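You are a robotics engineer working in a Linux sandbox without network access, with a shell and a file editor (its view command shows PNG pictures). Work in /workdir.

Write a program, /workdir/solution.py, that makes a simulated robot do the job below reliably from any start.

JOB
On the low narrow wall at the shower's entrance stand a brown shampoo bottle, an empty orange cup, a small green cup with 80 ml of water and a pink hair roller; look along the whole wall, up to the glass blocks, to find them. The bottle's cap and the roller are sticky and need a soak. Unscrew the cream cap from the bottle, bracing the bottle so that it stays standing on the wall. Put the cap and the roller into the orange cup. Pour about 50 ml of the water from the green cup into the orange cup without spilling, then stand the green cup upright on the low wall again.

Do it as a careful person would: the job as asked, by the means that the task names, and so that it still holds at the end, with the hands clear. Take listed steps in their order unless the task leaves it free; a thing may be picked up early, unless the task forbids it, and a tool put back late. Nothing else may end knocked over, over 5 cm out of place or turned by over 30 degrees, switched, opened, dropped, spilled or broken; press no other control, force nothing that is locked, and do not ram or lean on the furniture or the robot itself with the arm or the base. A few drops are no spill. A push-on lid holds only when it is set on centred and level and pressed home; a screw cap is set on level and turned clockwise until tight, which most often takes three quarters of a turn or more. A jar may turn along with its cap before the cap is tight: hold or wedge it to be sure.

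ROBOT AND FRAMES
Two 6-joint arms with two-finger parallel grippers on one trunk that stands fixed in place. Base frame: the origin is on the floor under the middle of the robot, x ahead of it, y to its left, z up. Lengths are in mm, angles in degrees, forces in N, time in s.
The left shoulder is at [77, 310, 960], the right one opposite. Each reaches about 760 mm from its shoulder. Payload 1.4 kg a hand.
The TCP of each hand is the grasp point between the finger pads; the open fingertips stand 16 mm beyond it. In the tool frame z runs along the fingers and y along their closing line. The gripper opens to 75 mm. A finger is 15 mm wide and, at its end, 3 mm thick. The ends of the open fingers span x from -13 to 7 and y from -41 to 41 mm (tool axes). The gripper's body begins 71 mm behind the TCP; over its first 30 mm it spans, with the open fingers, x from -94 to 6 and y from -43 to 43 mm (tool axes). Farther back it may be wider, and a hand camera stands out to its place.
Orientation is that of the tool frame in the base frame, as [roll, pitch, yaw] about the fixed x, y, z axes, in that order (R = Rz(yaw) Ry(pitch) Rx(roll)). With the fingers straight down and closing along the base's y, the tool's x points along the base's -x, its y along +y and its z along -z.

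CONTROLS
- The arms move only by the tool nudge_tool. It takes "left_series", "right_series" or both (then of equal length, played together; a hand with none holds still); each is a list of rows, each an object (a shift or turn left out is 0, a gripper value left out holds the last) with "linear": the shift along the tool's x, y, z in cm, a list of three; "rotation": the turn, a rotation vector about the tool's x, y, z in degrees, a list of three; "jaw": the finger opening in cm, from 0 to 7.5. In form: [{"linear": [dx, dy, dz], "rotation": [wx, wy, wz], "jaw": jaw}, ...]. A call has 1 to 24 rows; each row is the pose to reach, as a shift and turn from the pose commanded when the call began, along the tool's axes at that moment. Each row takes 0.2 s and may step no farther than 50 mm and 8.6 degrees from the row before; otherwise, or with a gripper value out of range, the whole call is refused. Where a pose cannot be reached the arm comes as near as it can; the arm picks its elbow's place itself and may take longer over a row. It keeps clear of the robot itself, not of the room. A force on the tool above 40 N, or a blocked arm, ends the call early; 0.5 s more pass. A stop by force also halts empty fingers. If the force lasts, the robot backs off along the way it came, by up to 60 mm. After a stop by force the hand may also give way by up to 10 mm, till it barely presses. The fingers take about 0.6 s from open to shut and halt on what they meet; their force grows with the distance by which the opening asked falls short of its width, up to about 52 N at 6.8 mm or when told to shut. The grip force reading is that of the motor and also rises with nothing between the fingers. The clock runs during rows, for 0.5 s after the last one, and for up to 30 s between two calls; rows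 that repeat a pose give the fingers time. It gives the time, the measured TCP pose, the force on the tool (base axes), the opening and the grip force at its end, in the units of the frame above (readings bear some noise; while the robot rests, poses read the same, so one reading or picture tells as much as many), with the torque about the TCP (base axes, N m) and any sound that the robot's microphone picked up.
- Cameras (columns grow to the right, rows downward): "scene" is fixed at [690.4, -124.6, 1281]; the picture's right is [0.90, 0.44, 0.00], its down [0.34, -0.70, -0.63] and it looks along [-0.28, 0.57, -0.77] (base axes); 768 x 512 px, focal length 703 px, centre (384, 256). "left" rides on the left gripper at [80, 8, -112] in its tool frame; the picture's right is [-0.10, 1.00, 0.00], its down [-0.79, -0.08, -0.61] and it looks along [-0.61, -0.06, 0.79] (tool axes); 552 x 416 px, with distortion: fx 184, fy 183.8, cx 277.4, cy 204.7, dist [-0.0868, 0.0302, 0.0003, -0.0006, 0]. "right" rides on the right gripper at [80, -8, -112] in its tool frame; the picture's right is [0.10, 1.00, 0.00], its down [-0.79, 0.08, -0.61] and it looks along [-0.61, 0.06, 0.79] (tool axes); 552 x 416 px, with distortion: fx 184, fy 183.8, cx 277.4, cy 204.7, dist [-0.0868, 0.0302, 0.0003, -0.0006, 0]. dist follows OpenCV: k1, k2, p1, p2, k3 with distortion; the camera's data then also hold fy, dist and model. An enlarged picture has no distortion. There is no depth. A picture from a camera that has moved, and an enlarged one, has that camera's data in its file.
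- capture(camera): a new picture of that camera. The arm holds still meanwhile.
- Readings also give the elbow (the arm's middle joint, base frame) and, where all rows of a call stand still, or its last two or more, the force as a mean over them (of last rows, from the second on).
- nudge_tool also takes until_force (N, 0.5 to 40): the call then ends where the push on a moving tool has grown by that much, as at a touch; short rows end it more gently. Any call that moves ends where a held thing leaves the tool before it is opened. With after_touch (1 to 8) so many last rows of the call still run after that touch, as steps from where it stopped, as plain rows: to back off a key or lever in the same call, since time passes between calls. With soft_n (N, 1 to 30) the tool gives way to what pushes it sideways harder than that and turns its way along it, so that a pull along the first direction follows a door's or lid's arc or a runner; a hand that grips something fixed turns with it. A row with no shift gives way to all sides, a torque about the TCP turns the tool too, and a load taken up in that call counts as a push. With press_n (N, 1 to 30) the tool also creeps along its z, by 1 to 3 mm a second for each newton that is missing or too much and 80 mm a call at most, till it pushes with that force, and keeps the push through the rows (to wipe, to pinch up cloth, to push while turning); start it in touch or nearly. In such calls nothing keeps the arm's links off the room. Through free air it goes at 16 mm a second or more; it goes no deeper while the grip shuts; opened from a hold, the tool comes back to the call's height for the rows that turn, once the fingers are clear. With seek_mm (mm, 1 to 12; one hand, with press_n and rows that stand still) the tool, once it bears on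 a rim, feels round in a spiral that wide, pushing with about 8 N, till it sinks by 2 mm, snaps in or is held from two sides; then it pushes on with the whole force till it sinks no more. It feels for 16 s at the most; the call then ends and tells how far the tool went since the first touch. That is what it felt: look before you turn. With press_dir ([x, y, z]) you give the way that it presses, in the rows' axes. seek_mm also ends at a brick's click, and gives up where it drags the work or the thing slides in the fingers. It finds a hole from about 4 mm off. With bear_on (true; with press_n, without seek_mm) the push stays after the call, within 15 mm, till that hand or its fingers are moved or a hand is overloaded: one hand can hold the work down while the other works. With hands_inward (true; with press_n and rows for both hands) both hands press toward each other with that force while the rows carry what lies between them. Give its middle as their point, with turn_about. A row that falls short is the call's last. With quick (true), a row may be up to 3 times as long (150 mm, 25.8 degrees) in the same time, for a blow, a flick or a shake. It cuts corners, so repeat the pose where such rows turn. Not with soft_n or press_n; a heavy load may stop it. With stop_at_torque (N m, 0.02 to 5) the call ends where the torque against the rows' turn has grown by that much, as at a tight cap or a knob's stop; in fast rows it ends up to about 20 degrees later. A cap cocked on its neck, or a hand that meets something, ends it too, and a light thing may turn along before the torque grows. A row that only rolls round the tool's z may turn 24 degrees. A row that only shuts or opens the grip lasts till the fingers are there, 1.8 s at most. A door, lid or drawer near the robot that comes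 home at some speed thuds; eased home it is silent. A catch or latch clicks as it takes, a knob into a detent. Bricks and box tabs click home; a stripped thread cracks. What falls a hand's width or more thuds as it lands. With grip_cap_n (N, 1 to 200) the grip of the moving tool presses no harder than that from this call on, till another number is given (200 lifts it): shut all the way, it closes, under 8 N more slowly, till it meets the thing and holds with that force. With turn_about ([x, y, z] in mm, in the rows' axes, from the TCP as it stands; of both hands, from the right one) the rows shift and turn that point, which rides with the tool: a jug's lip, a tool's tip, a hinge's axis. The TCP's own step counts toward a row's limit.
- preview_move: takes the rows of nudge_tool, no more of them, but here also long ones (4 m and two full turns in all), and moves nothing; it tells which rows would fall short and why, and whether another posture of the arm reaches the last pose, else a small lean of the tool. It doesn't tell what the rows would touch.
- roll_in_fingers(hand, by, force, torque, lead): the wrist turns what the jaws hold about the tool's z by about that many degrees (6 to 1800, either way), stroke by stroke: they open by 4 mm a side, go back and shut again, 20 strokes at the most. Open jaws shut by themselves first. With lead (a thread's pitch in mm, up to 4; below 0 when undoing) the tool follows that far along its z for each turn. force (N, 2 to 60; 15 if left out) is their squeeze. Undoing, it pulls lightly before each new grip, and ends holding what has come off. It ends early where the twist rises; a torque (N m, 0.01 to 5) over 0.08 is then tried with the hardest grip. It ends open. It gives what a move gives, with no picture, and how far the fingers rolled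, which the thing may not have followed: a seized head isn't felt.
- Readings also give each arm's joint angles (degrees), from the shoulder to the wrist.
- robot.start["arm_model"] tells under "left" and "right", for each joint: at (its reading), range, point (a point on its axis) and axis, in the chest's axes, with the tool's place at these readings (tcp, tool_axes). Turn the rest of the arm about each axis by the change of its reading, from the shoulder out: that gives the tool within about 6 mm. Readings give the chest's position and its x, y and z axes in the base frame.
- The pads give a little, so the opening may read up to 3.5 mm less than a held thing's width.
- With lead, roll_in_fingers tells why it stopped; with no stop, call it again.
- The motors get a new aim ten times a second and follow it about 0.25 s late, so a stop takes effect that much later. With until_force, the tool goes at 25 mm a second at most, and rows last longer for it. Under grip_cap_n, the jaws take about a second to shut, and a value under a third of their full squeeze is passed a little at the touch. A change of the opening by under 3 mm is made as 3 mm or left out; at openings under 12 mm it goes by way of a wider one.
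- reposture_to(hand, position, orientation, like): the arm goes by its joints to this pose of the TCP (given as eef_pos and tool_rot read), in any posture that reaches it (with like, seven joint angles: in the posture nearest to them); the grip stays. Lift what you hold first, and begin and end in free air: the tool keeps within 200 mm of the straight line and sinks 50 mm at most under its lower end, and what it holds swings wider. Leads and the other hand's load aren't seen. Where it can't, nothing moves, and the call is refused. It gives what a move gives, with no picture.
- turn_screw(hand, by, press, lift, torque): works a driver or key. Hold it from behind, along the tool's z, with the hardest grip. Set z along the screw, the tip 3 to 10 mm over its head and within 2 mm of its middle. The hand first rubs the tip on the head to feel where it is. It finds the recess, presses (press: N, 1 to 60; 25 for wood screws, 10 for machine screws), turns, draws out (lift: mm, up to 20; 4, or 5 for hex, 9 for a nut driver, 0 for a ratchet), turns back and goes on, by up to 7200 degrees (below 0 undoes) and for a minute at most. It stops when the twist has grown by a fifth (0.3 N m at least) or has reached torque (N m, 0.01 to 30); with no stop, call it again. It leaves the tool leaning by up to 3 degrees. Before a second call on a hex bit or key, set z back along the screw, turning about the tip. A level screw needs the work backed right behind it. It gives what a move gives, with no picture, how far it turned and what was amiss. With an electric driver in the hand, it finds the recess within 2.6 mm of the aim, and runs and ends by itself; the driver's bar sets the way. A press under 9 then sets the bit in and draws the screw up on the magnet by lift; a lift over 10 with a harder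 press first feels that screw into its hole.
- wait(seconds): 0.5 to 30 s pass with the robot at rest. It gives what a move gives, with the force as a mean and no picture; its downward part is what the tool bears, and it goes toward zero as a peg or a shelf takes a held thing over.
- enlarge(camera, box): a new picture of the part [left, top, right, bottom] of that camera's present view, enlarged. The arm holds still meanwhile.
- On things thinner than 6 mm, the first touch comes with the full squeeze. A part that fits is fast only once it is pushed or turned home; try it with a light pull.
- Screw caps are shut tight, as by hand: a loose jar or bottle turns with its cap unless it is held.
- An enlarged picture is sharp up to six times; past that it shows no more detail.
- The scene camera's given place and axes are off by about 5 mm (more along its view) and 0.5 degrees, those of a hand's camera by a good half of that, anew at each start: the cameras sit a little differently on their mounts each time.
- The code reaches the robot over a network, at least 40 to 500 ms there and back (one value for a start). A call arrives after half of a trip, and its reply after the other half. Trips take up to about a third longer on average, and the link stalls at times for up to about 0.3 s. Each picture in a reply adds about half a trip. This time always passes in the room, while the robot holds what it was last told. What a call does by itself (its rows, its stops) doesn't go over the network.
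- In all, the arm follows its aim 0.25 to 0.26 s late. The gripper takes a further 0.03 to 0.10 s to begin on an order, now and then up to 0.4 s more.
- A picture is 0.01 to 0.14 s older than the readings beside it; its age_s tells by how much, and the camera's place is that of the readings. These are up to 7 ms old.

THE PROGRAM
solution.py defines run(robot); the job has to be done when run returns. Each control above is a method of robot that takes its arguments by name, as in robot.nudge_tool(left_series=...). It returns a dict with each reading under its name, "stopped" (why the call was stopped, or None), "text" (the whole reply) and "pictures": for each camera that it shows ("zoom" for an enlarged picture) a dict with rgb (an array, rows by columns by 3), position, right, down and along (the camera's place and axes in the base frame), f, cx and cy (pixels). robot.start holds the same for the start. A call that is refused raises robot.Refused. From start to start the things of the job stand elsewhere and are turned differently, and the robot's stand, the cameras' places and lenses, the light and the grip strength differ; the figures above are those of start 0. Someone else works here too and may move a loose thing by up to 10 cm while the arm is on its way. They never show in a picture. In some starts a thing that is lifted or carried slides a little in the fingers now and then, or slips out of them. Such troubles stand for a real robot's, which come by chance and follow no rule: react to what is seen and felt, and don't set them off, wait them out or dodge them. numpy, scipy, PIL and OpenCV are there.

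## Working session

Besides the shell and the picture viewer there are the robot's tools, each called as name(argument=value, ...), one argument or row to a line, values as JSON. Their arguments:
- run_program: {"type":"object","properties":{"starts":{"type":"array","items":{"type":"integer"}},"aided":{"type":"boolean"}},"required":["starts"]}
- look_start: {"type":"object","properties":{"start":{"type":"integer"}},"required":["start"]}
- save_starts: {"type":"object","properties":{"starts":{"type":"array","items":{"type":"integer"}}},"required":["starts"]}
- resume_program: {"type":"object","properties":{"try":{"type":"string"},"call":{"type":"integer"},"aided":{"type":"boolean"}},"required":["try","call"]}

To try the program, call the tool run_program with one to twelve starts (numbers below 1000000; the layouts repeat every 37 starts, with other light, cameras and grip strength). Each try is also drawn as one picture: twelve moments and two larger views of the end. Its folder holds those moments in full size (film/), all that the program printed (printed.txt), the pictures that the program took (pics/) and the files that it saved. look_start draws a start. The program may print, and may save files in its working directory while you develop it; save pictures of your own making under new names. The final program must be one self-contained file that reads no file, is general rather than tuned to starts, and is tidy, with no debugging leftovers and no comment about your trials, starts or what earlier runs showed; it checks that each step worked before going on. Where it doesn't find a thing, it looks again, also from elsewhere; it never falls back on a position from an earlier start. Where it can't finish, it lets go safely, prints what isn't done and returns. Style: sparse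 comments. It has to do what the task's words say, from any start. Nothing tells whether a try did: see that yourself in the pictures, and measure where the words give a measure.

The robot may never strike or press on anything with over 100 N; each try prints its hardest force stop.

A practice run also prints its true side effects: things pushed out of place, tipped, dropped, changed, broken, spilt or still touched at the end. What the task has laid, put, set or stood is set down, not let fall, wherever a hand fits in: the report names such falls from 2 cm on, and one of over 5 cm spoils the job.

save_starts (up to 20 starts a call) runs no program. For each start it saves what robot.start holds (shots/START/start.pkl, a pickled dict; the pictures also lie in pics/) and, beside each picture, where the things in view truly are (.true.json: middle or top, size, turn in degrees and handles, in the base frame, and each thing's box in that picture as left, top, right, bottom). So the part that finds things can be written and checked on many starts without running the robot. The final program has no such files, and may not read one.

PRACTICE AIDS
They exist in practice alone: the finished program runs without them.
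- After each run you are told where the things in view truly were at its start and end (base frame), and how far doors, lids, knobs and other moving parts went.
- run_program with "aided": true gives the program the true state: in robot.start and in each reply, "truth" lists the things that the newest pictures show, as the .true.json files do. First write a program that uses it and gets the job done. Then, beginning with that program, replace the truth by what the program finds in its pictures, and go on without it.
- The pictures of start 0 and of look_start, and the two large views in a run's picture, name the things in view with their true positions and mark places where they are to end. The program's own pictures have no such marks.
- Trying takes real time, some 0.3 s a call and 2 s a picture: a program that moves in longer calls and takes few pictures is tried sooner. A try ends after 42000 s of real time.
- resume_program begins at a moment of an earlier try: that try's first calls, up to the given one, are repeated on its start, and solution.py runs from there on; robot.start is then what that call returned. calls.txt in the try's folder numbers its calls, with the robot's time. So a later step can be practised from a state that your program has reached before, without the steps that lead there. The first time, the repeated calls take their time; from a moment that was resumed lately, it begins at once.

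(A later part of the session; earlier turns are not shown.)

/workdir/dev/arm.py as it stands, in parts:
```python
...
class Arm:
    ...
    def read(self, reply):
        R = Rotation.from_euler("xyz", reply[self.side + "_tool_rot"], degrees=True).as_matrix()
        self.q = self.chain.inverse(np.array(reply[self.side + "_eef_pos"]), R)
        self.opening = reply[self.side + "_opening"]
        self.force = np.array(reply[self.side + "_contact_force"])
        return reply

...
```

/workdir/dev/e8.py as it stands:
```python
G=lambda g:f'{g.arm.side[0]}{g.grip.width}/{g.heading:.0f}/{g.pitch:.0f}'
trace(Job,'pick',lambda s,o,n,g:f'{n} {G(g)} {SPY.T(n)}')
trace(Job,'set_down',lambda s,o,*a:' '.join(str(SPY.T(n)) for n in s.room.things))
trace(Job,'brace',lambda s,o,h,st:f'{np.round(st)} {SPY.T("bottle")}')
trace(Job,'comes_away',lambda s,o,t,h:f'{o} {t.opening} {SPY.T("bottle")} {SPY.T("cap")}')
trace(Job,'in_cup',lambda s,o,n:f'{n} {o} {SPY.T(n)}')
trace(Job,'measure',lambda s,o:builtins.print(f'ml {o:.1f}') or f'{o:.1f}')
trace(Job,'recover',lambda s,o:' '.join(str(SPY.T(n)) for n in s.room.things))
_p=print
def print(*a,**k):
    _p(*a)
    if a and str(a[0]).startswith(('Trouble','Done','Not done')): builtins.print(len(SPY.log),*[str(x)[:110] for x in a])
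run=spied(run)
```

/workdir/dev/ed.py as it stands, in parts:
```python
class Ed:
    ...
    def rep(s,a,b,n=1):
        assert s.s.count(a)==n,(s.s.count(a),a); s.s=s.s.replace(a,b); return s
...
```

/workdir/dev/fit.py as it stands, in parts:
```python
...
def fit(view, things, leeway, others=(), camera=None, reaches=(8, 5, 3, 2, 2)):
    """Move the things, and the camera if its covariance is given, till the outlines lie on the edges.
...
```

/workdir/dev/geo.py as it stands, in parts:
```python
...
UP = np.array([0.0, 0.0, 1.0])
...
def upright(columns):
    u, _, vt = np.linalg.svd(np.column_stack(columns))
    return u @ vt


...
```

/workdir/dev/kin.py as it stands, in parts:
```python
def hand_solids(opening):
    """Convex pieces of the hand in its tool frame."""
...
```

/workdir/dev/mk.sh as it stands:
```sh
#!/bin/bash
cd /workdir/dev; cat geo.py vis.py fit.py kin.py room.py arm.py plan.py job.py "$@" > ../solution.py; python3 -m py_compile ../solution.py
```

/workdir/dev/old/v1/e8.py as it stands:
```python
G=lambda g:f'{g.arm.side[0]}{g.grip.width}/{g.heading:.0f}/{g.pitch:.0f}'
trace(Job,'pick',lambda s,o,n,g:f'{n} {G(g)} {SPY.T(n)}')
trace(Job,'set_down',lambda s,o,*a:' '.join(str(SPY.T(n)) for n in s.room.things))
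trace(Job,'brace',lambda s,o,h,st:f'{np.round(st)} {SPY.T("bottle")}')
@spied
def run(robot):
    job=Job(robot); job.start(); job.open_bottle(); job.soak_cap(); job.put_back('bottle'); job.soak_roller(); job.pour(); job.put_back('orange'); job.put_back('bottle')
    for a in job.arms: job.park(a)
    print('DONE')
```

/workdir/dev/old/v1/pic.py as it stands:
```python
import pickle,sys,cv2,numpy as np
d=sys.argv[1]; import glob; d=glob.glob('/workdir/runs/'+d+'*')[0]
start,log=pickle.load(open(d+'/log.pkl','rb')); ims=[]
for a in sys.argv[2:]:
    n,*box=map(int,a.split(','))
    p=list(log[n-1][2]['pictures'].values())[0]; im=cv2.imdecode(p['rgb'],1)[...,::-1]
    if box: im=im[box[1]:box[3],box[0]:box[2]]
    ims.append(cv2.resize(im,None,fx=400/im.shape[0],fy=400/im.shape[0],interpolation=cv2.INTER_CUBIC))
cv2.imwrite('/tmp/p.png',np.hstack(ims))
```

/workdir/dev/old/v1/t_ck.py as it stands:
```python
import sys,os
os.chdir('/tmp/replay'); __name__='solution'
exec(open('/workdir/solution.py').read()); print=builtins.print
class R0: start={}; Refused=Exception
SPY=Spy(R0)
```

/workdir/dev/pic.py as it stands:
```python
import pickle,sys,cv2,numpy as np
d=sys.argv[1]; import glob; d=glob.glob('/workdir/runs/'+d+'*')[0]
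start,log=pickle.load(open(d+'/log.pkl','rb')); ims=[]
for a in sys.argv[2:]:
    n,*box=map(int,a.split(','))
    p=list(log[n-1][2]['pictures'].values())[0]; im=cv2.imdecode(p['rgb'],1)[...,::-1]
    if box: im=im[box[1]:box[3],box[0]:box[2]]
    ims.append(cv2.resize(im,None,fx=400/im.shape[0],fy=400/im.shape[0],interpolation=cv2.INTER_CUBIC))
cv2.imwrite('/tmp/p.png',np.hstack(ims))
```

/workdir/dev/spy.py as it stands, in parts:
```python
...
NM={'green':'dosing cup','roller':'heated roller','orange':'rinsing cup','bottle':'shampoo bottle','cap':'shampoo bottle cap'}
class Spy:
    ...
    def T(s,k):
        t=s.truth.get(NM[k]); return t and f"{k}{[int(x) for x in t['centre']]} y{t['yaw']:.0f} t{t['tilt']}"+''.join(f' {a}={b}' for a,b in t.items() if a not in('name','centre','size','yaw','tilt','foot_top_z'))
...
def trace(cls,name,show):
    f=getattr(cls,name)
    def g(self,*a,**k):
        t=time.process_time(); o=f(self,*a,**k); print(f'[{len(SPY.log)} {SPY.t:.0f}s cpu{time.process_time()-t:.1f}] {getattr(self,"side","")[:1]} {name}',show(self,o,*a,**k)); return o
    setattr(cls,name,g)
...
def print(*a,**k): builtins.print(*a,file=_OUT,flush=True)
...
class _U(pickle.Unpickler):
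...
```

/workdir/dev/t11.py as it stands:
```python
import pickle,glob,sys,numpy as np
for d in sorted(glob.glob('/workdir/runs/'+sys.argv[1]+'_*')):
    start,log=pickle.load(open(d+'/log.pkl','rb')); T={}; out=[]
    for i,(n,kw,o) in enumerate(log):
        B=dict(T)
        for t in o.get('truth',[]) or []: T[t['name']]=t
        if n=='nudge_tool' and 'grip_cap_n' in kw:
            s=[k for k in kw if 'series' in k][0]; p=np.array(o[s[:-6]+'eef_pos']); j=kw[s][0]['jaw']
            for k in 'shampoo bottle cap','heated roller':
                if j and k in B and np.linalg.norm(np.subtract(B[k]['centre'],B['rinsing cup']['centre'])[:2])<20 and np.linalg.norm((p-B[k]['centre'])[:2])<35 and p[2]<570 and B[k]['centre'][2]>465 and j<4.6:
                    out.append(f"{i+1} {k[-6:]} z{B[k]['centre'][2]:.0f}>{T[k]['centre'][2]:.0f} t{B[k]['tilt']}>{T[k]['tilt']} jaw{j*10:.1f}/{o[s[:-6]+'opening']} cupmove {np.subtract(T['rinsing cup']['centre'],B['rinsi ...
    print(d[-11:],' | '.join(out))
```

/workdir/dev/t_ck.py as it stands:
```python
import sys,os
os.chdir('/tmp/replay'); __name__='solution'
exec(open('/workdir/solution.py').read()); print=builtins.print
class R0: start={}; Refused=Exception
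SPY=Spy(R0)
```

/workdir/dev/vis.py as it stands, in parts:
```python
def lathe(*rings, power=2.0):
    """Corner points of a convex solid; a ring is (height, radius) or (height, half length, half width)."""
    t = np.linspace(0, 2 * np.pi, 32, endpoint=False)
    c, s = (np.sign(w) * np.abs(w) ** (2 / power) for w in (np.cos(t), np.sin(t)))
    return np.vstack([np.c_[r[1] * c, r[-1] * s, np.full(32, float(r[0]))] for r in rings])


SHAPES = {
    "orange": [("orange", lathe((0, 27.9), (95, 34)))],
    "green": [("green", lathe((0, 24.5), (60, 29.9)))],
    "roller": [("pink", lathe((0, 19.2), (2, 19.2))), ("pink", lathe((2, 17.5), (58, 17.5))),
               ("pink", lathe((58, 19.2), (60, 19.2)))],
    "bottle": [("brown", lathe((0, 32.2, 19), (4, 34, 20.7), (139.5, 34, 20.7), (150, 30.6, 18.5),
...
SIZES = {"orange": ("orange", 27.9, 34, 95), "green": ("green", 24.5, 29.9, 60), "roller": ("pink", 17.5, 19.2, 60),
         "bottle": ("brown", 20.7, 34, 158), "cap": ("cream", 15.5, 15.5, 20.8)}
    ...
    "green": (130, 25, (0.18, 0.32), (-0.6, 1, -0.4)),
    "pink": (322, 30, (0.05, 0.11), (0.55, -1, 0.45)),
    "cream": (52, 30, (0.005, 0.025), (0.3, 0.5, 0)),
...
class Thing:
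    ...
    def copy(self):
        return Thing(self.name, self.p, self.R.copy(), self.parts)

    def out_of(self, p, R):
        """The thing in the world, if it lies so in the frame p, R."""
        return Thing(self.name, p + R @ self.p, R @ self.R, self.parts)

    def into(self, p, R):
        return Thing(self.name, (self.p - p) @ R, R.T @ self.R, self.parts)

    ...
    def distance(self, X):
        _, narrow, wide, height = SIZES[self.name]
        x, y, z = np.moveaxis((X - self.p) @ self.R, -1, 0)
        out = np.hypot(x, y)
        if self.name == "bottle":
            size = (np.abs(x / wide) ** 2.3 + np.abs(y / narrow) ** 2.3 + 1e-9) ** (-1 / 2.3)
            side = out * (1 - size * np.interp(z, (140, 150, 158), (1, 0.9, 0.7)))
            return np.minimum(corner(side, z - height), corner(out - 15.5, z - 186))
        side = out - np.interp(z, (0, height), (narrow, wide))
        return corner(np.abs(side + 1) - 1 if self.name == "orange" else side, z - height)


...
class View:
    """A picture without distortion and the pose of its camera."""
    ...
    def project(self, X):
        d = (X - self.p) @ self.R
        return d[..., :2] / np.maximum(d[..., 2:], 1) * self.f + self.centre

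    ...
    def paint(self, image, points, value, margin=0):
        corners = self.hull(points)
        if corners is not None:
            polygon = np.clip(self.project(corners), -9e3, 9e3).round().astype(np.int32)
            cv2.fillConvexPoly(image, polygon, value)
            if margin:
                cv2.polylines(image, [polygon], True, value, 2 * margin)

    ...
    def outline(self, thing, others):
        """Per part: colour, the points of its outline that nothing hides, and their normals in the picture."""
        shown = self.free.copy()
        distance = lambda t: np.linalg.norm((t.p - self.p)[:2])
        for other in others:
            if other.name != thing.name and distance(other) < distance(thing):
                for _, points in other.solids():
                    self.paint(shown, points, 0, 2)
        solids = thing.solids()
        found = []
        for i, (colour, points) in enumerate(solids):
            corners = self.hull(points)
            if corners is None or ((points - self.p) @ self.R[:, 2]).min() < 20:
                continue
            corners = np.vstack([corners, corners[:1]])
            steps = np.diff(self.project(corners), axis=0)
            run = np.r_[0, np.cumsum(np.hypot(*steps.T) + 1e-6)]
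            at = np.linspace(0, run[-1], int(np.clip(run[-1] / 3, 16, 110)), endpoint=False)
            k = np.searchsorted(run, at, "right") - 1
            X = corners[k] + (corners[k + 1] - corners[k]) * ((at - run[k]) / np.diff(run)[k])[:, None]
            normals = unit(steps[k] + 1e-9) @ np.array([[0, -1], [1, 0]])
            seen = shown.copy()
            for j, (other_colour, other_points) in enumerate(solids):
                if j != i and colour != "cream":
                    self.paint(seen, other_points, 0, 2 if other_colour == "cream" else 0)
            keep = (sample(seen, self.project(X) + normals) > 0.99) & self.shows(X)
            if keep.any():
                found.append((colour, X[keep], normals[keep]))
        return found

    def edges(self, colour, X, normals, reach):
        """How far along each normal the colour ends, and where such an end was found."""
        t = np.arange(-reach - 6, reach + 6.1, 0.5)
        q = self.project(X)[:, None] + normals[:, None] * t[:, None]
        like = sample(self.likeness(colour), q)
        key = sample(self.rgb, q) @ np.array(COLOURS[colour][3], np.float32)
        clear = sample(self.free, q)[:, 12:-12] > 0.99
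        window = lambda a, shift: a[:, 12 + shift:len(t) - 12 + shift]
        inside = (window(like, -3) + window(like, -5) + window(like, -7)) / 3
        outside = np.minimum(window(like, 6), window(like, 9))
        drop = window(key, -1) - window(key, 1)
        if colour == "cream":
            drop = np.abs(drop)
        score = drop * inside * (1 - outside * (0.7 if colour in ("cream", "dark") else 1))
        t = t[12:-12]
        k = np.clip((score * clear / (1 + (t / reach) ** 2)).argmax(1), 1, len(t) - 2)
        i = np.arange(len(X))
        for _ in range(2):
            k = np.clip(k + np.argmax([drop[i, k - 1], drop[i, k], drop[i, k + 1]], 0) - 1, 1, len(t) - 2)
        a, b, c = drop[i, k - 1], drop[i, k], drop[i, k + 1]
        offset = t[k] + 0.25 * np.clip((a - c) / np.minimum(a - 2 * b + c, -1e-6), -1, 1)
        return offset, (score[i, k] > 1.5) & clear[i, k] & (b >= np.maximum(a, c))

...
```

```bash
cd /workdir/dev; python3 pic.py 038_start1 368,126,100,426,416 375,126,100,426,416 379,126,100,426,416 387,126,100,426,416; python3 t11.py 038 | head -30; grep -h "look held" ../runs/038_*/trace.txt | grep -v " g[0-9]" | cut -c1-110 | head -60
```

```text
/038_start0 370 le cap z531>456 t0>0 jaw35.9/35.9 cupmove [0. 0. 0.] | 485 roller z497>497 t0>0 jaw42.1/41.4 cupmove [0. 0. 0.]
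/038_start1 214 le cap z534>461 t1>90 jaw35.9/35.9 cupmove [0. 0. 0.] | 279 roller z510>505 t1>8 jaw43.0/42.9 cupmove [1. 1. 0.]
038_start18 192 le cap z518>456 t2>180 jaw35.9/35.7 cupmove [0. 0. 0.] | 286 roller z502>497 t2>0 jaw42.2/42.3 cupmove [0. 0. 0.]
038_start29 202 le cap z533>456 t0>0 jaw35.8/35.7 cupmove [0. 0. 0.] | 295 roller z498>497 t1>0 jaw41.9/42.0 cupmove [0. 0. 0.]
038_start33 322 le cap z528>460 t2>90 jaw35.8/35.8 cupmove [0. 0. 0.] | 413 roller z507>505 t1>8 jaw42.7/42.6 cupmove [-1.  0.  0.]
/038_start7 342 le cap z541>456 t0>0 jaw35.9/35.9 cupmove [ 1. -1.  0.] | 455 roller z500>497 t0>6 jaw42.1/42.1 cupmove [0. 0. 0.]
[69 112s] l look held 0.84/43 [-1.1 -0.1 46.4] [  0.3   0.3 -57.3] o0.98/59 r0.83/5 b0.97/56 vague 1.1 jump [-
[71 114s] l look held 0.75/39 [-0.6 -0.3 46. ] [ -0.1   0.9 -57.3] o1.00/48 r0.00/0 b0.95/55 vague 1.1 jump [ 
[75 117s] l look held 0.77/41 [-0.5 -0.6 45.6] [  1.1   0.8 -57.3] o1.00/43 r0.00/0 b0.98/56 vague 1.1 jump [-
[368 500s] l look held 0.54/25 [-8.4  0.  42.5] [  9.9  -0.1 -56.4] b0.00/0 o0.83/71 vague 1.2 jump [-0.1  0.1
[375 517s] l look held 0.39/20 [-8.4  0.  42.5] [  9.9  -0.1 -56.4] b1.00/56 o1.00/106 vague 1.4 jump [ 1.4 -1
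[379 524s] l look held 0.33/15 [-8.4  0.  42.5] [  9.9  -0.1 -56.4] b0.90/99 o0.80/81 vague 1.3 jump [-0.3  0.
[387 539s] l look held 0.64/30 [-16.2   1.   56.1] [ 15.3  -0.9 -55.2] b1.00/56 o0.98/108 vague 1.2 jump [ 0.5
[392 549s] l look held 0.76/34 [-19.8   0.8  56.7] [ 17.3  -1.2 -54.6] b0.64/44 o0.92/77 vague 1.3 jump [-0.5 
[394 551s] l look held 0.67/30 [-16.1   2.3  57.7] [ 14.2  -2.5 -55.5] b0.57/28 o0.98/83 vague 1.3 jump [-0.6 
[323 497s] r look held 0.38/21 [-1.2  0.  46.1] [  0.2   0.2 -57.3] o0.52/32 b0.61/43 vague 1.1 jump [-0.2 -0.
[328 505s] r look held 0.56/31 [ 1.7 -0.9 47. ] [ -2.4  -0.4 -57.2] o1.00/80 b0.63/34 vague 1.4 jump [ 0.1  0.
[332 512s] r look held 0.20/11 [ 1.7 -0.9 47. ] [ -2.4  -0.4 -57.2] o0.97/73 b0.67/58 vague 1.2 jump [ 0.2 -0.
[337 524s] r look held 0.61/33 [ 0.3 -1.1 48.6] [ -2.6  -0.5 -57.2] o1.00/75 b0.63/33 vague 1.2 jump [ 0.3  0.
[342 535s] r look held 0.40/22 [ 0.3 -1.1 48.6] [ -2.6  -0.5 -57.2] o0.89/76 b0.60/56 vague 1.3 jump [ 0.2  0.
[345 539s] r look held 0.33/16 [ 0.3 -1.1 48.6] [ -2.6  -0.5 -57.2] o0.48/36 b0.51/33 vague 1.2 jump [-0.6  0.
[336 568s] r look held 0.98/50 [-0.5  0.7 44.1] [ -0.2  -0.3 -57.3] o0.91/84 b1.00/48 vague 1.1 jump [ 0.  -0.
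[342 582s] r look held 0.63/33 [-1.5  0.9 44.5] [  0.4   0.  -57.3] o1.00/87 b1.00/14 vague 1.5 jump [-0.2 -0.
[345 588s] r look held 0.59/30 [-0.6  0.5 44.6] [  0.1  -0.7 -57.3] o0.98/89 b0.96/23 vague 1.3 jump [-0.4 -0.
[354 606s] r look held 0.69/35 [-0.6  0.5 44.5] [ -0.2   0.4 -57.3] o1.00/90 b1.00/9 vague 1.3 jump [ 0.3  0.3
[360 620s] r look held 0.82/42 [-0.3  0.8 44.1] [  0.3  -0.1 -57.3] o0.95/104 b0.96/76 vague 1.3 jump [ 0.7  0
[362 623s] r look held 0.84/43 [-0.3  0.7 43.9] [  0.8  -0.5 -57.3] o0.85/88 b0.97/63 vague 1.2 jump [-0.3  0.
[130 201s] l look held 0.71/47 [34.5  0.4 31.5] [-44.1   0.3 -36.5] r0.00/0 b0.55/73 o1.00/12 vague 1.2 jump [
[134 217s] l look held 0.77/50 [33.7 -0.1 29.7] [-43.1   0.1 -37.8] r0.76/16 b0.00/0 o0.82/31 vague 1.3 jump [
[140 222s] l look held 0.77/51 [34.  -0.2 30.4] [-43.9   0.4 -36.9] r0.89/16 b0.00/0 o0.86/30 vague 1.3 jump [
[452 673s] r look held 0.52/27 [-0.4 -0.2 43.4] [ -0.2  -0.  -57.3] o0.87/83 b1.00/41 vague 1.1 jump [0. 0. 0.
[456 678s] r look held 0.61/31 [-0.6 -0.2 43.9] [  0.4   0.  -57.3] o1.00/83 b0.95/105 vague 1.3 jump [ 0.1 -0
[459 684s] r look held 0.57/30 [-0.3  0.2 43.6] [  0.2   0.5 -57.3] o0.96/81 b1.00/88 vague 1.2 jump [-0.4 -0.
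[464 695s] r look held 0.58/30 [-0.7 -0.2 44. ] [  0.7  -0.2 -57.3] o0.97/78 b0.95/104 vague 1.1 jump [ 0.4  0
[468 700s] r look held 0.50/26 [ 0.2 -0.3 44. ] [ -1.2   0.2 -57.3] o0.93/102 b0.86/64 vague 1.3 jump [-0.1 -0
[470 702s] r look held 0.55/29 [ 0.4 -0.4 44.4] [ -3.2   0.3 -57.2] o0.85/79 b1.00/56 vague 1.2 jump [-0.1 -0.
[531 783s] r look held 0.35/18 [ 2.4  0.  45.6] [ -0.6   0.  -57.3] o0.71/35 b0.85/29 vague 1.1 jump [ 0.1  0.
[535 799s] r look held 0.20/10 [ 2.4  0.  45.6] [ -0.6   0.  -57.3] o0.76/68 b0.00/0 vague 1.2 jump [ 0.   0.2
[538 802s] r look held 0.19/10 [ 2.4  0.  45.6] [ -0.6   0.  -57.3] o0.76/66 b0.00/0 vague 1.3 jump [-0.6 -0.4
[111 201s] l look held 0.25/13 [-1.5  0.  46.4] [  0.1  -0.3 -57.3] r0.93/41 b0.00/0 o0.80/88 vague 1.1 jump [
[115 217s] l look held 0.36/17 [-1.5  0.  46.4] [  0.1  -0.3 -57.3] r0.00/0 b0.96/43 o0.13/12 vague 1.1 jump [
[117 219s] l look held 0.40/19 [-1.5  0.  46.4] [  0.1  -0.3 -57.3] r0.00/0 b0.95/42 o0.14/14 vague 1.1 jump [
[490 826s] l look held 0.77/55 [36.9  0.3 28.8] [-40.7  -0.8 -40.4] o0.87/27 b0.00/0 vague 1.3 jump [-0.3 -0.6
[494 830s] l look held 0.77/54 [36.6 -0.2 32.3] [-42.   -1.6 -38.9] o0.36/5 b0.00/0 vague 1.9 jump [-0.2 -0.2 
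[497 836s] l look held 1.00/69 [36.2 -0.7 32.1] [-41.6   0.7 -39.4] o0.00/0 b0.00/0 vague 2.3 jump [ 0.5 -0.3 
[506 854s] l look held 0.86/59 [36.3 -0.4 33. ] [-43.1  -1.6 -37.7] o0.36/5 b0.00/0 vague 2.4 jump [-0.2  0.  
[510 858s] l look held 0.83/57 [36.2  0.8 29.1] [-41.2  -1.7 -39.8] o0.90/28 b0.00/0 vague 1.8 jump [ 0.1 -0.9
[516 866s] l look held 0.76/53 [37.5  0.5 31.1] [-43.   -1.6 -37.8] o0.73/27 b0.00/0 vague 1.6 jump [-0.1 -0.2
[559 932s] l look held 0.40/19 [-0.8  0.  46.2] [  0.   -0.3 -57.3] o0.53/41 b1.00/48 vague 1.1 jump [ 0.2 -0.
[562 941s] l look held 0.43/21 [-0.8  0.  46.2] [  0.   -0.3 -57.3] o0.75/38 b0.92/60 vague 1.1 jump [ 0.4  0.
[565 944s] l look held 0.46/23 [-0.8  0.  46.2] [  0.   -0.3 -57.3] o0.75/38 b0.97/66 vague 1.1 jump [-0.   0.
```

View /tmp/p.png

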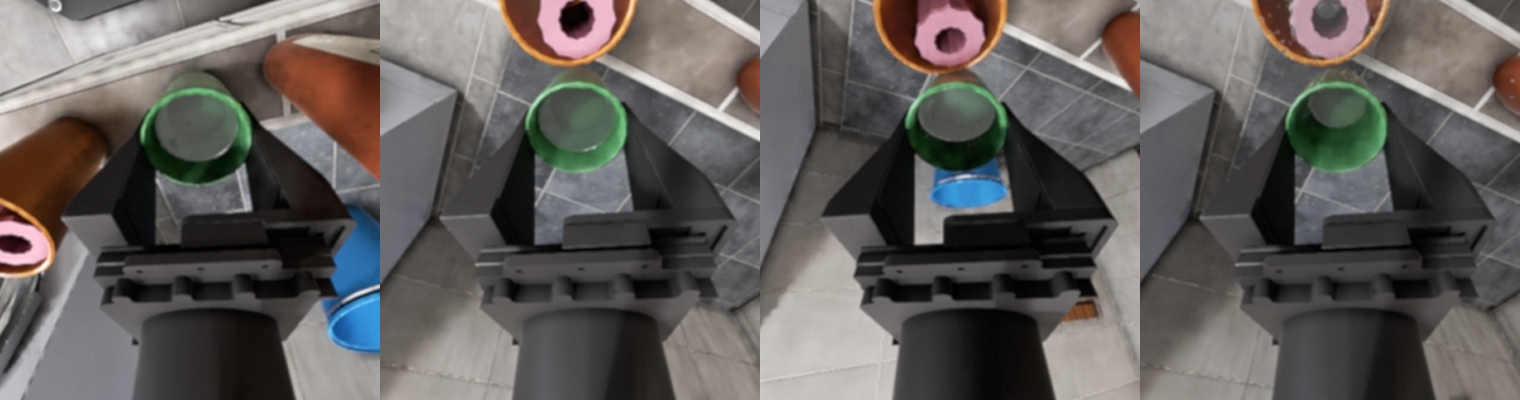

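```bash
cd /workdir/dev; ./mk.sh spy.py e8.py; cat > t_held.py <<'E'
exec(open('/workdir/dev/t_ck.py').read())
import glob
S=[]
for d in sorted(glob.glob('/workdir/runs/03[1-8]*')+glob.glob('/workdir/runs/04*')):
    if not os.path.exists(d+'/views.pkl') or not os.path.exists(d+'/log.pkl'): continue
    start,log=pickle.load(open(d+'/log.pkl','rb')); V=pickle.load(open(d+'/views.pkl','rb'))
    cks=sorted(glob.glob(d+'/ck*.pkl'))
    if not cks: continue
    try: job=_U(open(cks[-1],'rb')).load()
    except Exception as e: print(d,e); continue
    tr=open(d+'/trace.txt').read().split('\n')
    held={int(l[1:].split()[0]) for l in tr if ' look held' in l}
    for call,vp,vR,free,things in V:
        if call not in held or call>len(log): continue
        n,kw,o=log[call-1]
        if n!='enlarge': continue
        side=kw['camera']; name,hp,hR,np_=things[-1]
        last=next(e for _,_,e in log[:call][::-1] if side+'_eef_pos' in e)
        p=np.array(last[side+'_eef_pos']); R=Rotation.from_euler('xyz',last[side+'_tool_rot'],degrees=True).as_matrix()
        pic=o['pictures']['zoom']; cp=(np.array(pic['position'])-p)@R+getattr(job,side).mount; cR=R.T@upright([pic['right'],pic['down'],pic['along']])
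        TR=vR@cR.T; Tp=vp-TR@cp
        truth=next((t for t in o.get('truth',[]) if t['name']==NM[name]),None)
        S.append(dict(run=d[14:],call=call,name=name,pic=pic,cp=cp,cR=cR,opening=last[side+'_opening'],tool=(Tp,TR),held=Thing(name,hp,hR,SHAPES[name][:np_]).into(Tp,TR).__dict__,truth=truth))
pickle.dump(S,open('held.pkl','wb') if 0 else open('/workdir/dev/held.pkl','wb')); print(collections.Counter(s['name'] for s in S), S[0]['pic'].keys(), S[0]['truth'])
E
python3 t_held.py
```

```text
Counter({'green': 87, 'bottle': 57, 'cap': 43, 'roller': 36, 'orange': 24}) dict_keys(['position', 'right', 'down', 'along', 'f', 'cx', 'cy', 'age_s', 'rgb']) {'name': 'shampoo bottle', 'centre': [353.0, 266.0, 526.0], 'size': [68.0, 41.0, 162.0], 'yaw': -117.0, 'tilt': 0, 'foot_top_z': [445.0, 607.0]}
```

```bash
cd /workdir/dev; cat > t_held2.py <<'E'
exec(open('/workdir/dev/t_ck.py').read())
S=pickle.load(open('/workdir/dev/held.pkl','rb'))
def view_of(s):
    v=View({**s['pic'],'rgb':cv2.imdecode(s['pic']['rgb'],1)}); v.p,v.R=s['cp'].copy(),s['cR'].copy()
    for solid in hand_solids(s['opening']): v.paint(v.free,solid,0,5)
    return v
def thing_of(s): t=Thing(s['name'],UP); t.__dict__.update(s['held']); return t.copy()
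def err(s,t):
    h=SIZES[s['name']][3] if s['name']!='bottle' else 162
    c=(np.array(s['truth']['centre'])-s['tool'][0])@s['tool'][1]; w=t.out_of(*s['tool'])
    return t.p+t.R[:,2]*h/2-c, np.degrees(np.arccos(w.R[2,2].clip(-1,1)))-s['truth']['tilt']
def tile(s,v,t,size=150,txt=''):
    c=v.project(t.p+t.R[:,2]*40); im=v.raw.copy(); im[v.free<.5]=im[v.free<.5]*0.7+[50,0,50]
    k=3; x,y=int(c[0]-50),int(max(c[1]-50,0)); im=cv2.resize(im[y:y+100,x:x+100],None,fx=k*.6,fy=k*.6,interpolation=cv2.INTER_CUBIC)
    for col,X,n in v.outline(t,[]):
        for q in v.project(X): cv2.circle(im,(int((q[0]-x+.5)*k*.6),int((q[1]-y+.5)*k*.6)),0,(255,255,0),-1)
    cv2.putText(im,txt,(2,12),0,.4,(255,255,255)); return im
def sheet(ims,c=8):
    ims=ims+[ims[0]*0]*(-len(ims)%c); cv2.imwrite('/tmp/p.png',np.vstack([np.hstack(ims[i:i+c]) for i in range(0,len(ims),c)])[...,::-1])
E
cat > /tmp/a.py <<'E'
exec(open('/workdir/dev/t_held2.py').read())
G=[s for s in S if s['name']=='green']; ims=[]
for s in G[::2]:
    v=view_of(s); t=thing_of(s); e,a=err(s,t); ims.append(tile(s,v,t,txt=f"{s['run'][:3]}.{s['run'][9:]}.{s['call']} {np.linalg.norm(e):.1f} {a:.0f}"))
sheet(ims)
E
python3 /tmp/a.py
```

```text
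(no output)
```

View /tmp/p.png

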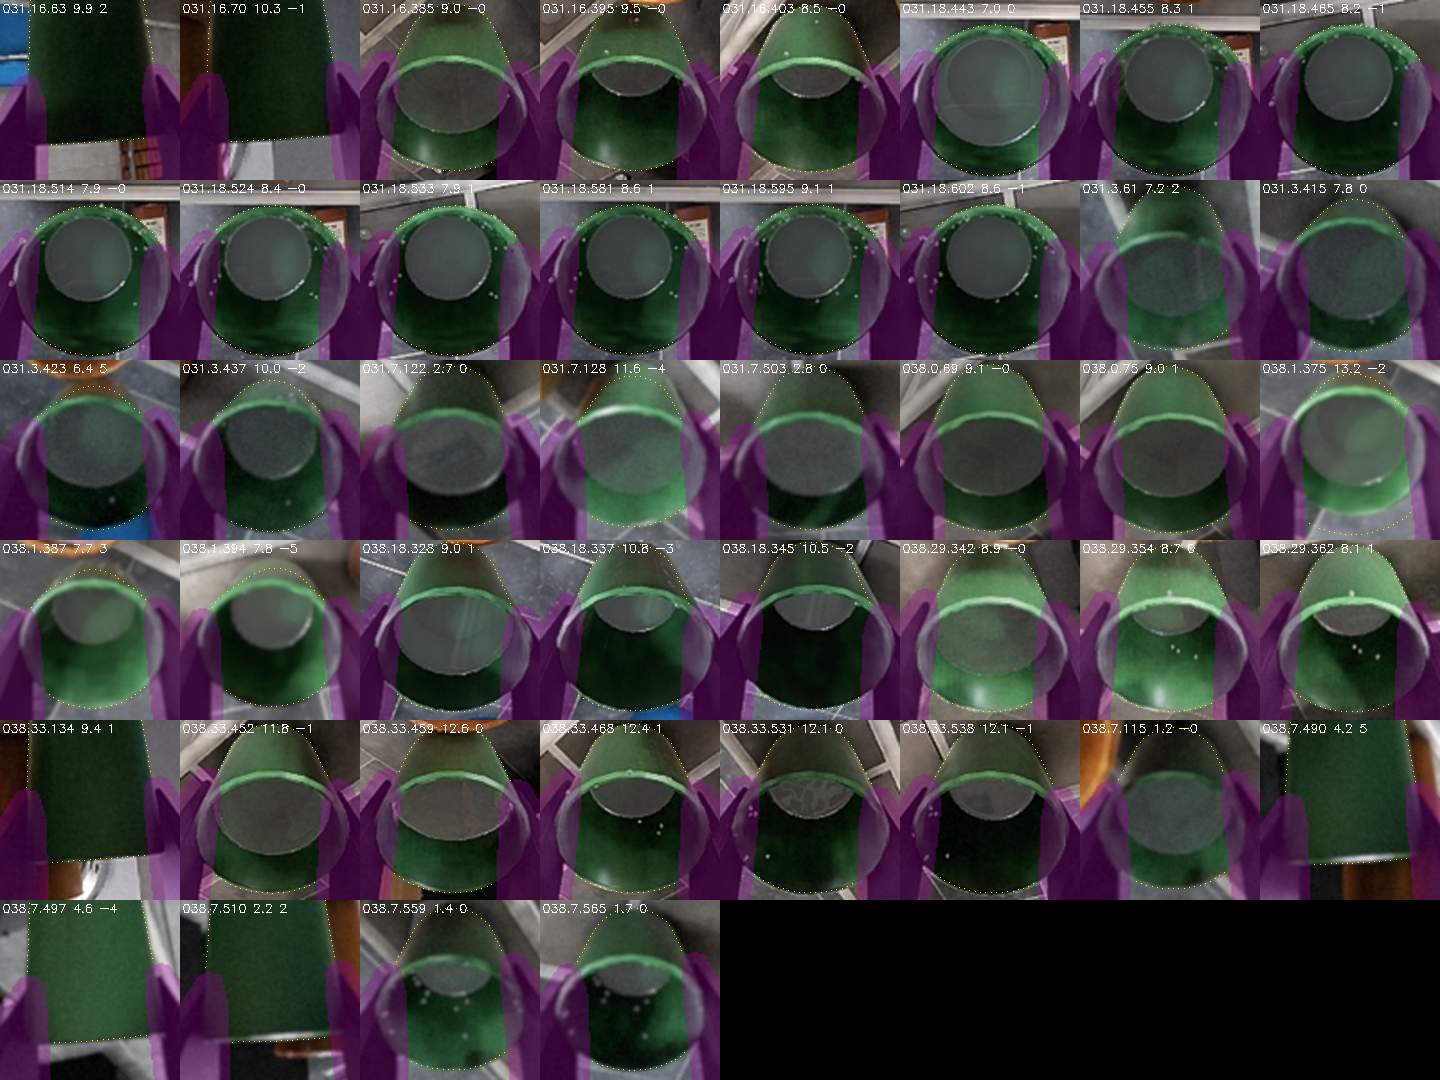

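```bash
cd /workdir/dev; cp -r . /tmp/dev_bak 2>/dev/null; mkdir -p old/v3; cp geo.py vis.py fit.py kin.py room.py arm.py plan.py job.py old/v3/; cat > /tmp/e.py <<'E'
from ed import Ed
with Ed('vis.py') as e:
    e.rep('''    "pink": (322''','''    "rim": (130, 25, (0.18, 0.32), (-0.6, 1, -0.4)),
    "pink": (322''')
    e.rep('''if j != i and colour != "cream":''','''if j != i and colour not in ("cream", "rim"):''')
    e.rep('''(0.7 if colour in ("cream", "dark") else 1)''','''(0.7 if colour in ("cream", "dark", "rim") else 1)''')
    e.rep('''np.abs(side + 1) - 1 if''','''np.abs(side + 1.75) - 1.75 if''')
E
PYTHONPATH=. python3 /tmp/e.py; ./mk.sh spy.py e8.py
cat > /tmp/a.py <<'E'
exec(open('/workdir/dev/t_held2.py').read())
G=[s for s in S if s['name']=='green']; ims=[]
RIM=[("rim",lathe((60,29.9)))]
def chk(v,t0,down):
    out=[]
    for slide in 0,7,14,21:
        t=Thing(t0.name,t0.p+slide*down,t0.R,t0.parts+RIM)
        (m,),_=fit(v,[t],[[8,2,8,3,8,3]],reaches=(8,5,3,2,2)); out.append((m.hits-0.2*slide,m,t))
    return max(out,key=lambda o:o[0])[1:]
for i,s in enumerate(G):
    v=view_of(s); v.free[2:-2,2:-2]=1; t0=thing_of(s); down=-UP@s['tool'][1]
    m,t=chk(v,t0,down); t1=t0.copy(); t1.p=t1.p-13*down; m1,t1=chk(v,t1,down)
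    top=lambda t:t.p+60*t.R[:,2]
    e,a=err(s,t); e0,a0=err(s,t0)
    print(s['run'],s['call'],f'{m.share:.2f}/{m.hits} {m1.share:.2f}/{m1.hits}','top',top(t),'was',top(t0)-top(t),'alt',top(t1)-top(t),'e',s['tool'][1]@e,f'{a:.0f} ({a0:.0f})')
    if i%2==0: ims.append(tile(s,v,t,txt=f"{s['run'][:3]}.{s['run'][9:]}.{s['call']} {m.share:.2f}"))
sheet(ims)
E
python3 /tmp/a.py
```

```text
031_start16 63 0.30/41 0.30/41 top [-9.9 -0.3 -6.8] was [-0.1  0.7  0. ] alt [-0.  -0.1  0.2] e [-9.   1.9 -3.4] 3 (2)
031_start16 67 0.33/47 0.33/46 top [-8.8 -1.1 -9.8] was [-0.3 -0.   0.9] alt [ 0.   0.1 -0.3] e [-9.3  4.7 -2.5] 2 (1)
031_start16 70 0.39/54 0.39/54 top [-9.2 -1.1 -9.5] was [-0.2 -0.2  0.5] alt [ 0.2  0.  -0.7] e [-8.9  4.4 -2.7] -0 (-1)
031_start16 380 0.81/114 0.80/111 top [ -0.8   0.1 -12.9] was [-0.6  0.3 -0. ] alt [-0.  -0.1  0.1] e [-8.5  2.2 -0.7] 1 (0)
031_start16 385 0.77/112 0.72/107 top [ -1.    0.4 -13.1] was [-0.4 -0.1 -0.2] alt [-0.2  0.1  0.2] e [-8.8  2.  -0.1] 1 (-0)
031_start16 388 0.74/106 0.74/105 top [ -0.9   0.4 -12.8] was [ 1.4 -0.1 -1. ] alt [-0. -0.  0.] e [-8.8  2.5 -0.1] 1 (1)
031_start16 395 0.76/111 0.79/115 top [ -1.4   0.5 -12.8] was [ 0.2 -0.1 -0.5] alt [ 0.   0.1 -0.1] e [-9.3  2.5 -0.7] -0 (-0)
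031_start16 400 0.76/105 0.78/111 top [ -0.8   0.4 -12.9] was [-0.3  0.3 -0. ] alt [-0. -0.  0.] e [-9.1  2.5 -0.4] -1 (-0)
031_start16 403 0.75/105 0.77/109 top [ -1.    0.3 -12.7] was [ 0.4  0.7 -0.3] alt [-0.  0.  0.] e [-8.1  2.3  0.2] 0 (-0)
031_start18 437 1.00/126 1.00/132 top [  5.   -0.2 -11.7] was [ 0.1  0.1 -0.3] alt [ 0.  -0.  -0.1] e [ 1.3 -7.4 -0.4] 1 (1)
031_start18 443 1.00/128 1.00/130 top [  5.1  -0.5 -11.2] was [ 0.1  0.1 -0.4] alt [0. 0. 0.] e [ 1.  -7.  -1.3] 1 (0)
031_start18 446 0.89/109 0.90/118 top [  5.   -0.3 -11.2] was [ 0.3  0.1 -0.8] alt [-0.   0.1  0.2] e [ 2.1 -9.  -0.5] 1 (0)
031_start18 455 1.00/134 1.00/131 top [  5.   -0.1 -11.8] was [ 0.2  0.1 -0.4] alt [ 0.1 -0.  -0.1] e [ 1.2 -8.4 -0.9] 0 (1)
031_start18 460 1.00/129 1.00/127 top [  4.8  -0.  -11.6] was [ 0.2 -0.  -0.6] alt [ 0.1 -0.1 -0.1] e [ 1.4 -7.9 -1.2] -0 (-1)
031_start18 465 1.00/130 1.00/124 top [  5.1  -0.2 -11.5] was [ 0.2 -0.  -0.5] alt [ 0.  -0.  -0.1] e [ 2.3 -8.2 -1.4] -0 (-1)
031_start18 508 1.00/129 1.00/125 top [  4.7  -0.1 -11.3] was [ 0.1  0.1 -0.3] alt [-0.  0. -0.] e [ 1.3 -7.2 -0.5] 1 (1)
031_start18 514 1.00/116 1.00/123 top [  4.7  -0.3 -11.1] was [ 0.1  0.1 -0.2] alt [-0.  0.  0.] e [ 1.3 -7.6 -0.6] 1 (-0)
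031_start18 518 0.66/89 0.63/80 top [  4.5  -0.1 -10.8] was [ 0.3 -0.1 -0.5] alt [-0.1  0.1  0. ] e [ 1.7 -7.2 -3. ] -4 (-1)
031_start18 524 1.00/122 1.00/125 top [  4.5  -0.4 -11.1] was [ 0.1  0.  -0.3] alt [ 0.   0.  -0.1] e [ 0.7 -8.3 -0.6] 0 (-0)
031_start18 529 0.99/123 1.00/128 top [  4.6   0.5 -11.4] was [-0.1  0.1  0.2] alt [ 0.  0. -0.] e [ 1.7 -7.5 -1.3] -0 (-0)
031_start18 533 1.00/122 1.00/122 top [  4.8  -0.4 -11.7] was [ 0.   0.1 -0.1] alt [ 0.  0. -0.] e [ 1.7 -7.4 -0.6] 1 (1)
031_start18 575 1.00/127 1.00/125 top [  3.5  -0.5 -10.8] was [ 0.2 -0.  -0.5] alt [ 0.   0.  -0.1] e [ 2.2 -8.9 -1.8] 1 (0)
031_start18 581 1.00/136 1.00/126 top [  3.7  -0.2 -11. ] was [-0.   0.1 -0.1] alt [ 0.2 -0.1 -0.4] e [ 1.3 -8.1 -1.7] 2 (1)
031_start18 585 0.63/81 0.70/84 top [  3.5   0.1 -11.1] was [ 0.2 -0.2  0. ] alt [-0.1  0.   0.1] e [ 1.9 -8.5 -2.6] -2 (1)
031_start18 595 1.00/127 1.00/119 top [  3.5  -0.3 -11.3] was [-0.3  0.1  0.6] alt [ 0.  -0.  -0.1] e [ 1.2 -7.8 -1.1] 1 (1)
031_start18 600 1.00/126 1.00/125 top [  3.7  -0.6 -11.3] was [-0.2  0.1  0.3] alt [ 0.  -0.  -0.1] e [ 1.6 -8.  -0.7] -0 (-1)
031_start18 602 1.00/125 1.00/126 top [  3.7  -0.5 -11. ] was [-0.2  0.1  0.4] alt [ 0.  -0.  -0.1] e [ 1.8 -7.6 -1.4] -0 (-1)
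031_start3 59 0.85/115 0.85/122 top [  0.3   0.4 -15.2] was [-0.7  0.1  0.7] alt [-0.1  0.   0.1] e [-6.  -4.   0.1] 1 (0)
031_start3 61 0.75/103 0.76/105 top [  0.3  -0.1 -15.4] was [-2.4 -0.7  1.1] alt [-0.1 -0.  -0. ] e [-5.4 -6.3 -0.1] 1 (2)
031_start3 64 0.76/107 0.75/107 top [  0.5   0.2 -15.8] was [-3.9 -0.8  1.7] alt [-0.  0. -0.] e [-4.6 -6.9  0.5] -0 (0)
031_start3 415 0.83/110 0.81/109 top [  1.5  -0.4 -12.6] was [-0.8 -0.7 -0.5] alt [ 0.  0. -0.] e [-2.9 -6.  -1.5] 4 (0)
031_start3 419 0.76/100 0.80/101 top [  1.    0.1 -11.6] was [-0.7 -0.3  1.9] alt [ 0.4 -0.1 -0.7] e [-1.9 -6.9 -3.1] 4 (8)
031_start3 423 0.63/80 0.66/75 top [  1.6   0.4 -12.9] was [-1.3 -0.4  2.1] alt [-1.3  0.2  2. ] e [-3.2 -7.2 -0.6] 1 (5)
031_start3 432 0.81/99 0.80/107 top [  1.7  -0.2 -13. ] was [-2.2 -0.4  4.2] alt [-0.3  0.   0.6] e [-3.6 -6.7 -1.1] -3 (0)
031_start3 437 0.86/116 0.86/118 top [  2.   -0.2 -13.1] was [0.7 1.3 0. ] alt [ 0.  0. -0.] e [-6.3 -7.9 -1.1] -0 (-2)
031_start3 439 0.81/105 0.83/109 top [  1.8  -0.3 -12.9] was [-1.2 -0.6  0.3] alt [ 0.1 -0.  -0.1] e [-4.1 -8.3 -1.4] -2 (-2)
031_start7 122 0.62/90 0.59/82 top [  1.9   0.1 -13.9] was [-0.9 -0.2  0.1] alt [ 0.  -0.1 -0.1] e [-1.   3.   0.3] 2 (0)
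031_start7 126 0.49/61 0.54/69 top [-1.8  0.3 -9.1] was [-3.4 -1.1  3.5] alt [ 0.   0.1 -0.1] e [ 2.2  8.5 -6.2] 8 (8)
031_start7 128 0.60/81 0.55/75 top [  0.3   0.2 -11.9] was [-5.1 -0.9  4.6] alt [-0.1 -0.1  0.1] e [-0.   4.  -3.8] -5 (-4)
031_start7 499 0.60/86 0.62/91 top [  0.4   1.1 -15.2] was [-0.2 -0.8  1.1] alt [-0.1  0.   0.1] e [-2.3 -1.   1. ] 1 (0)
031_start7 503 0.67/95 0.66/94 top [  0.8   0.1 -15. ] was [-0.6  0.1  0.8] alt [ 0.1  0.  -0.1] e [-3.1 -0.   0.8] 1 (0)
031_start7 507 0.66/93 0.67/94 top [  0.5   0.1 -15. ] was [-0.3  0.1  0.8] alt [-0. -0.  0.] e [-2.3 -0.7 -0.2] 0 (-1)
038_start0 69 0.82/124 0.83/125 top [ -0.3   0.2 -13.6] was [-0.6  0.1 -0. ] alt [0. 0. 0.] e [ 4.7 -8.  -0.7] -0 (-0)
038_start0 71 0.85/132 0.84/125 top [ -0.1   0.2 -13.9] was [-0.7  0.4 -0.1] alt [ 0.1  0.1 -0.1] e [ 4.2 -7.  -0.4] -0 (0)
038_start0 75 0.79/116 0.81/120 top [  0.2  -0.  -13.9] was [ 0.4  0.3 -0.5] alt [-0. -0. -0.] e [ 5.5 -6.8 -0.4] 1 (1)
038_start1 368 0.75/103 0.75/101 top [  2.4  -0.4 -15.6] was [-0.4  0.3 -1. ] alt [-0.  -0.1 -0. ] e [ 3.  -5.8 -0.8] 4 (0)
038_start1 375 0.85/106 0.80/103 top [ 0.8  0.5 -4.3] was [  1.2  -0.6 -12.3] alt [-0.3 -0.   0.5] e [ 1.8 -5.5 -1. ] -1 (-2)
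038_start1 379 0.72/96 0.71/90 top [ 1.   0.4 -4.2] was [  1.   -0.6 -12.4] alt [-0.1  0.1  0.1] e [ 0.9 -5.9 -0.9] -0 (1)
038_start1 387 0.73/90 0.75/92 top [ 0.1  0.1 -2.9] was [-0.2 -0.1  1.2] alt [-0.1  0.1  0.1] e [ 3.6 -4.8 -1.8] 2 (3)
038_start1 392 0.78/96 0.77/96 top [-0.2 -0.4 -3.6] was [-1.5 -0.   3.1] alt [-0.3  0.   0.4] e [ 1.2 -6.2 -1.3] -3 (-5)
038_start1 394 0.77/101 0.73/90 top [ 0.4 -0.5 -3.8] was [-1.6  0.2  3.4] alt [-0.7  0.1  1.1] e [-0.1 -4.6 -0.8] -0 (-5)
038_start18 323 0.69/104 0.69/106 top [  1.7   0.  -13.7] was [-2.7  0.2 -0.2] alt [-0.1  0.1  0.1] e [ 2.1 -7.3  0.9] 2 (0)
038_start18 328 0.72/106 0.75/107 top [  1.9  -0.6 -13.6] was [-2.7 -0.7  0.7] alt [-0.  0.  0.] e [ 2.6 -7.8 -0.1] 1 (1)
038_start18 332 0.49/70 0.48/73 top [  2.2   0.  -13.2] was [-3.1 -1.3  0.3] alt [ 0.  -0.  -0.2] e [ 2.6 -7.  -0.8] -0 (-3)
038_start18 337 0.74/104 0.74/106 top [  2.    0.  -13.6] was [-4.5 -1.6  2.3] alt [ 0.   0.  -0.1] e [ 2.5 -7.4 -0.5] 1 (-3)
038_start18 342 0.65/96 0.63/97 top [  2.   -0.3 -13.7] was [-4.5 -1.3  2.4] alt [-0.8  0.6  1. ] e [ 2.8 -7.3  0.3] 1 (-3)
038_start18 345 0.66/102 0.65/96 top [  1.4   0.2 -12.8] was [-3.9 -1.8  1.4] alt [-0.1  0.1  0.1] e [ 3.4 -8.   0.3] 2 (-2)
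038_start29 336 0.92/134 0.91/131 top [ -0.2   0.9 -15.8] was [-0.5 -0.5 -0.1] alt [-0.1 -0.   0.1] e [-6.7 -5.5 -0.7] -0 (-0)
038_start29 342 0.71/102 0.73/104 top [ -0.7   0.7 -15.4] was [-0.4  0.1 -0.1] alt [ 0.  0. -0.] e [-6.5 -5.8 -0.8] 1 (-0)
038_start29 345 0.77/105 0.77/109 top [  0.2   0.3 -15.6] was [-0.7 -0.5  0.2] alt [ 0.  -0.  -0.1] e [-5.3 -5.3  0.1] 0 (-0)
038_start29 354 0.71/102 0.72/104 top [ -0.    0.5 -15.5] was [-0.8  0.4 -0.1] alt [ 0. -0. -0.] e [-6.4 -5.8 -1. ] 1 (0)
038_start29 360 0.83/112 0.82/110 top [ -0.3   0.9 -15.4] was [ 0.3 -0.2 -0.6] alt [ 0. -0. -0.] e [-6.7 -5.6 -0.6] 1 (1)
038_start29 362 0.82/114 0.82/113 top [ -0.1   0.8 -15.5] was [ 0.7 -0.5 -0.5] alt [-0.  0.  0.] e [-5.8 -6.2 -0.7] 0 (1)
038_start33 130 0.44/61 0.44/62 top [-11.5   0.5  -7.6] was [-0.3  0.3  0.9] alt [ 0.  -0.  -0.1] e [ 2.3 -9.8 -1.8] 0 (1)
038_start33 134 0.52/74 0.52/74 top [-11.3   0.3 -10.3] was [-0.2 -0.4  0.5] alt [-0.  0.  0.] e [ 1.8 -9.  -0.7] 1 (1)
038_start33 140 0.51/72 0.51/72 top [-12.3   0.3  -7.5] was [ 0.3 -0.1 -0.8] alt [ 0.1  0.  -0.4] e [  2.3 -10.5  -1.7] 1 (0)
038_start33 452 0.75/112 0.76/111 top [ -0.9   0.3 -15.8] was [ 0.3 -0.5 -0.8] alt [-0. -0. -0.] e [  3.9 -10.6  -0.1] -0 (-1)
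038_start33 456 0.74/104 0.77/118 top [ -0.3   0.1 -15.9] was [ 0.1 -0.3 -0.2] alt [-0.1 -0.   0.2] e [  3.1 -11.2  -0.7] 1 (0)
038_start33 459 0.76/116 0.76/108 top [ -0.4   0.7 -15.6] was [ 0.3 -0.1 -0.8] alt [ 0.  -0.  -0.2] e [  3.3 -11.3  -0.5] 1 (0)
038_start33 464 0.71/104 0.71/105 top [ -0.2   0.1 -15.6] was [ 0.3 -0.5 -0.4] alt [-0. -0.  0.] e [  2.8 -11.   -0. ] 0 (0)
038_start33 468 0.73/105 0.75/113 top [ -0.4   0.1 -15.7] was [-0.7 -0.1 -0.2] alt [-0.1  0.   0.1] e [  2.8 -12.2  -0.7] 0 (1)
038_start33 470 0.77/114 0.76/113 top [ -0.4  -0.2 -15.8] was [-2.6  0.1  0.3] alt [ 0. -0. -0.] e [  3.4 -11.3  -0.9] 0 (1)
038_start33 531 0.73/109 0.72/104 top [  1.3  -0.1 -15.1] was [0.5 0.1 0.6] alt [ 0.1 -0.1 -0.2] e [  4.  -11.9  -0.3] 1 (0)
038_start33 535 0.63/98 0.61/95 top [  0.5  -0.  -14.6] was [1.2 0.  0.1] alt [ 0.1 -0.1 -0.1] e [  4.6 -14.   -0.8] 2 (1)
038_start33 538 0.60/91 0.62/96 top [  0.7  -0.7 -14.7] was [1.  0.7 0.2] alt [-0.1  0.1  0.2] e [  4.3 -13.1  -0.8] 0 (-1)
038_start7 111 0.59/80 0.61/83 top [ -1.1  -0.5 -13.5] was [-0.3  0.2 -0.2] alt [ 0.1  0.  -0.2] e [-1.5  1.3 -0.3] 2 (0)
038_start7 115 0.72/97 0.71/95 top [ -0.8   0.3 -13.3] was [-0.6 -0.6 -0.3] alt [ 0.1  0.  -0.1] e [-0.1  0.9 -1.1] 1 (-0)
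038_start7 117 0.69/93 0.72/98 top [ -1.1   0.1 -13. ] was [-0.3 -0.3 -0.6] alt [ 0.  0. -0.] e [ 0.   0.2 -1.1] 0 (-0)
038_start7 490 0.56/79 0.55/80 top [ -6.1  -0.  -13.5] was [ 0.4 -0.5  0.1] alt [-1.4 -0.1  1.8] e [-1.3  4.3 -0.1] 4 (5)
038_start7 494 0.50/70 0.67/94 top [-7.6 -1.5 -8.2] was [ 0.2 -0.3 -0.3] alt [ 1.5  0.9 -4.2] e [-3.4 -0.7 -1.7] -3 (-3)
038_start7 497 0.76/107 0.75/106 top [-7.4 -0.2 -9.2] was [0.  0.1 0.1] alt [ 0. -0. -0.] e [-3.3 -0.8 -3. ] -4 (-4)
038_start7 506 0.56/78 0.57/82 top [-8.4 -1.9 -7.7] was [-0.4 -0.2  1.3] alt [ 0.   1.  -3.9] e [-4.1 -0.9 -2.7] -2 (-1)
038_start7 510 0.62/87 0.61/86 top [ -7.2  -0.3 -12.4] was [ 0.3 -0.7 -0.2] alt [-1.1 -0.1  1.2] e [-1.7  0.9 -0.7] 1 (2)
038_start7 516 0.54/75 0.60/87 top [-7.6 -1.2 -9.1] was [0.1 0.1 0.6] alt [-0.1  0.8 -2.4] e [-1.5  0.1 -2.1] -1 (-2)
038_start7 559 0.70/102 0.72/104 top [ -0.7  -0.1 -14.3] was [-0.1 -0.2  0.6] alt [-0.  -0.1  0. ] e [-0.4 -1.  -0.3] 0 (0)
038_start7 562 0.74/103 0.69/93 top [ -0.4  -0.2 -14.5] was [-0.4 -0.1  0.7] alt [ 0.1  0.  -0.2] e [-1.   0.  -1.6] 1 (0)
038_start7 565 0.66/89 0.68/92 top [ -0.3  -0.4 -14.6] was [-0.5  0.1  0.9] alt [-0.  0. -0.] e [-0.6 -0.  -0.7] 1 (0)
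```

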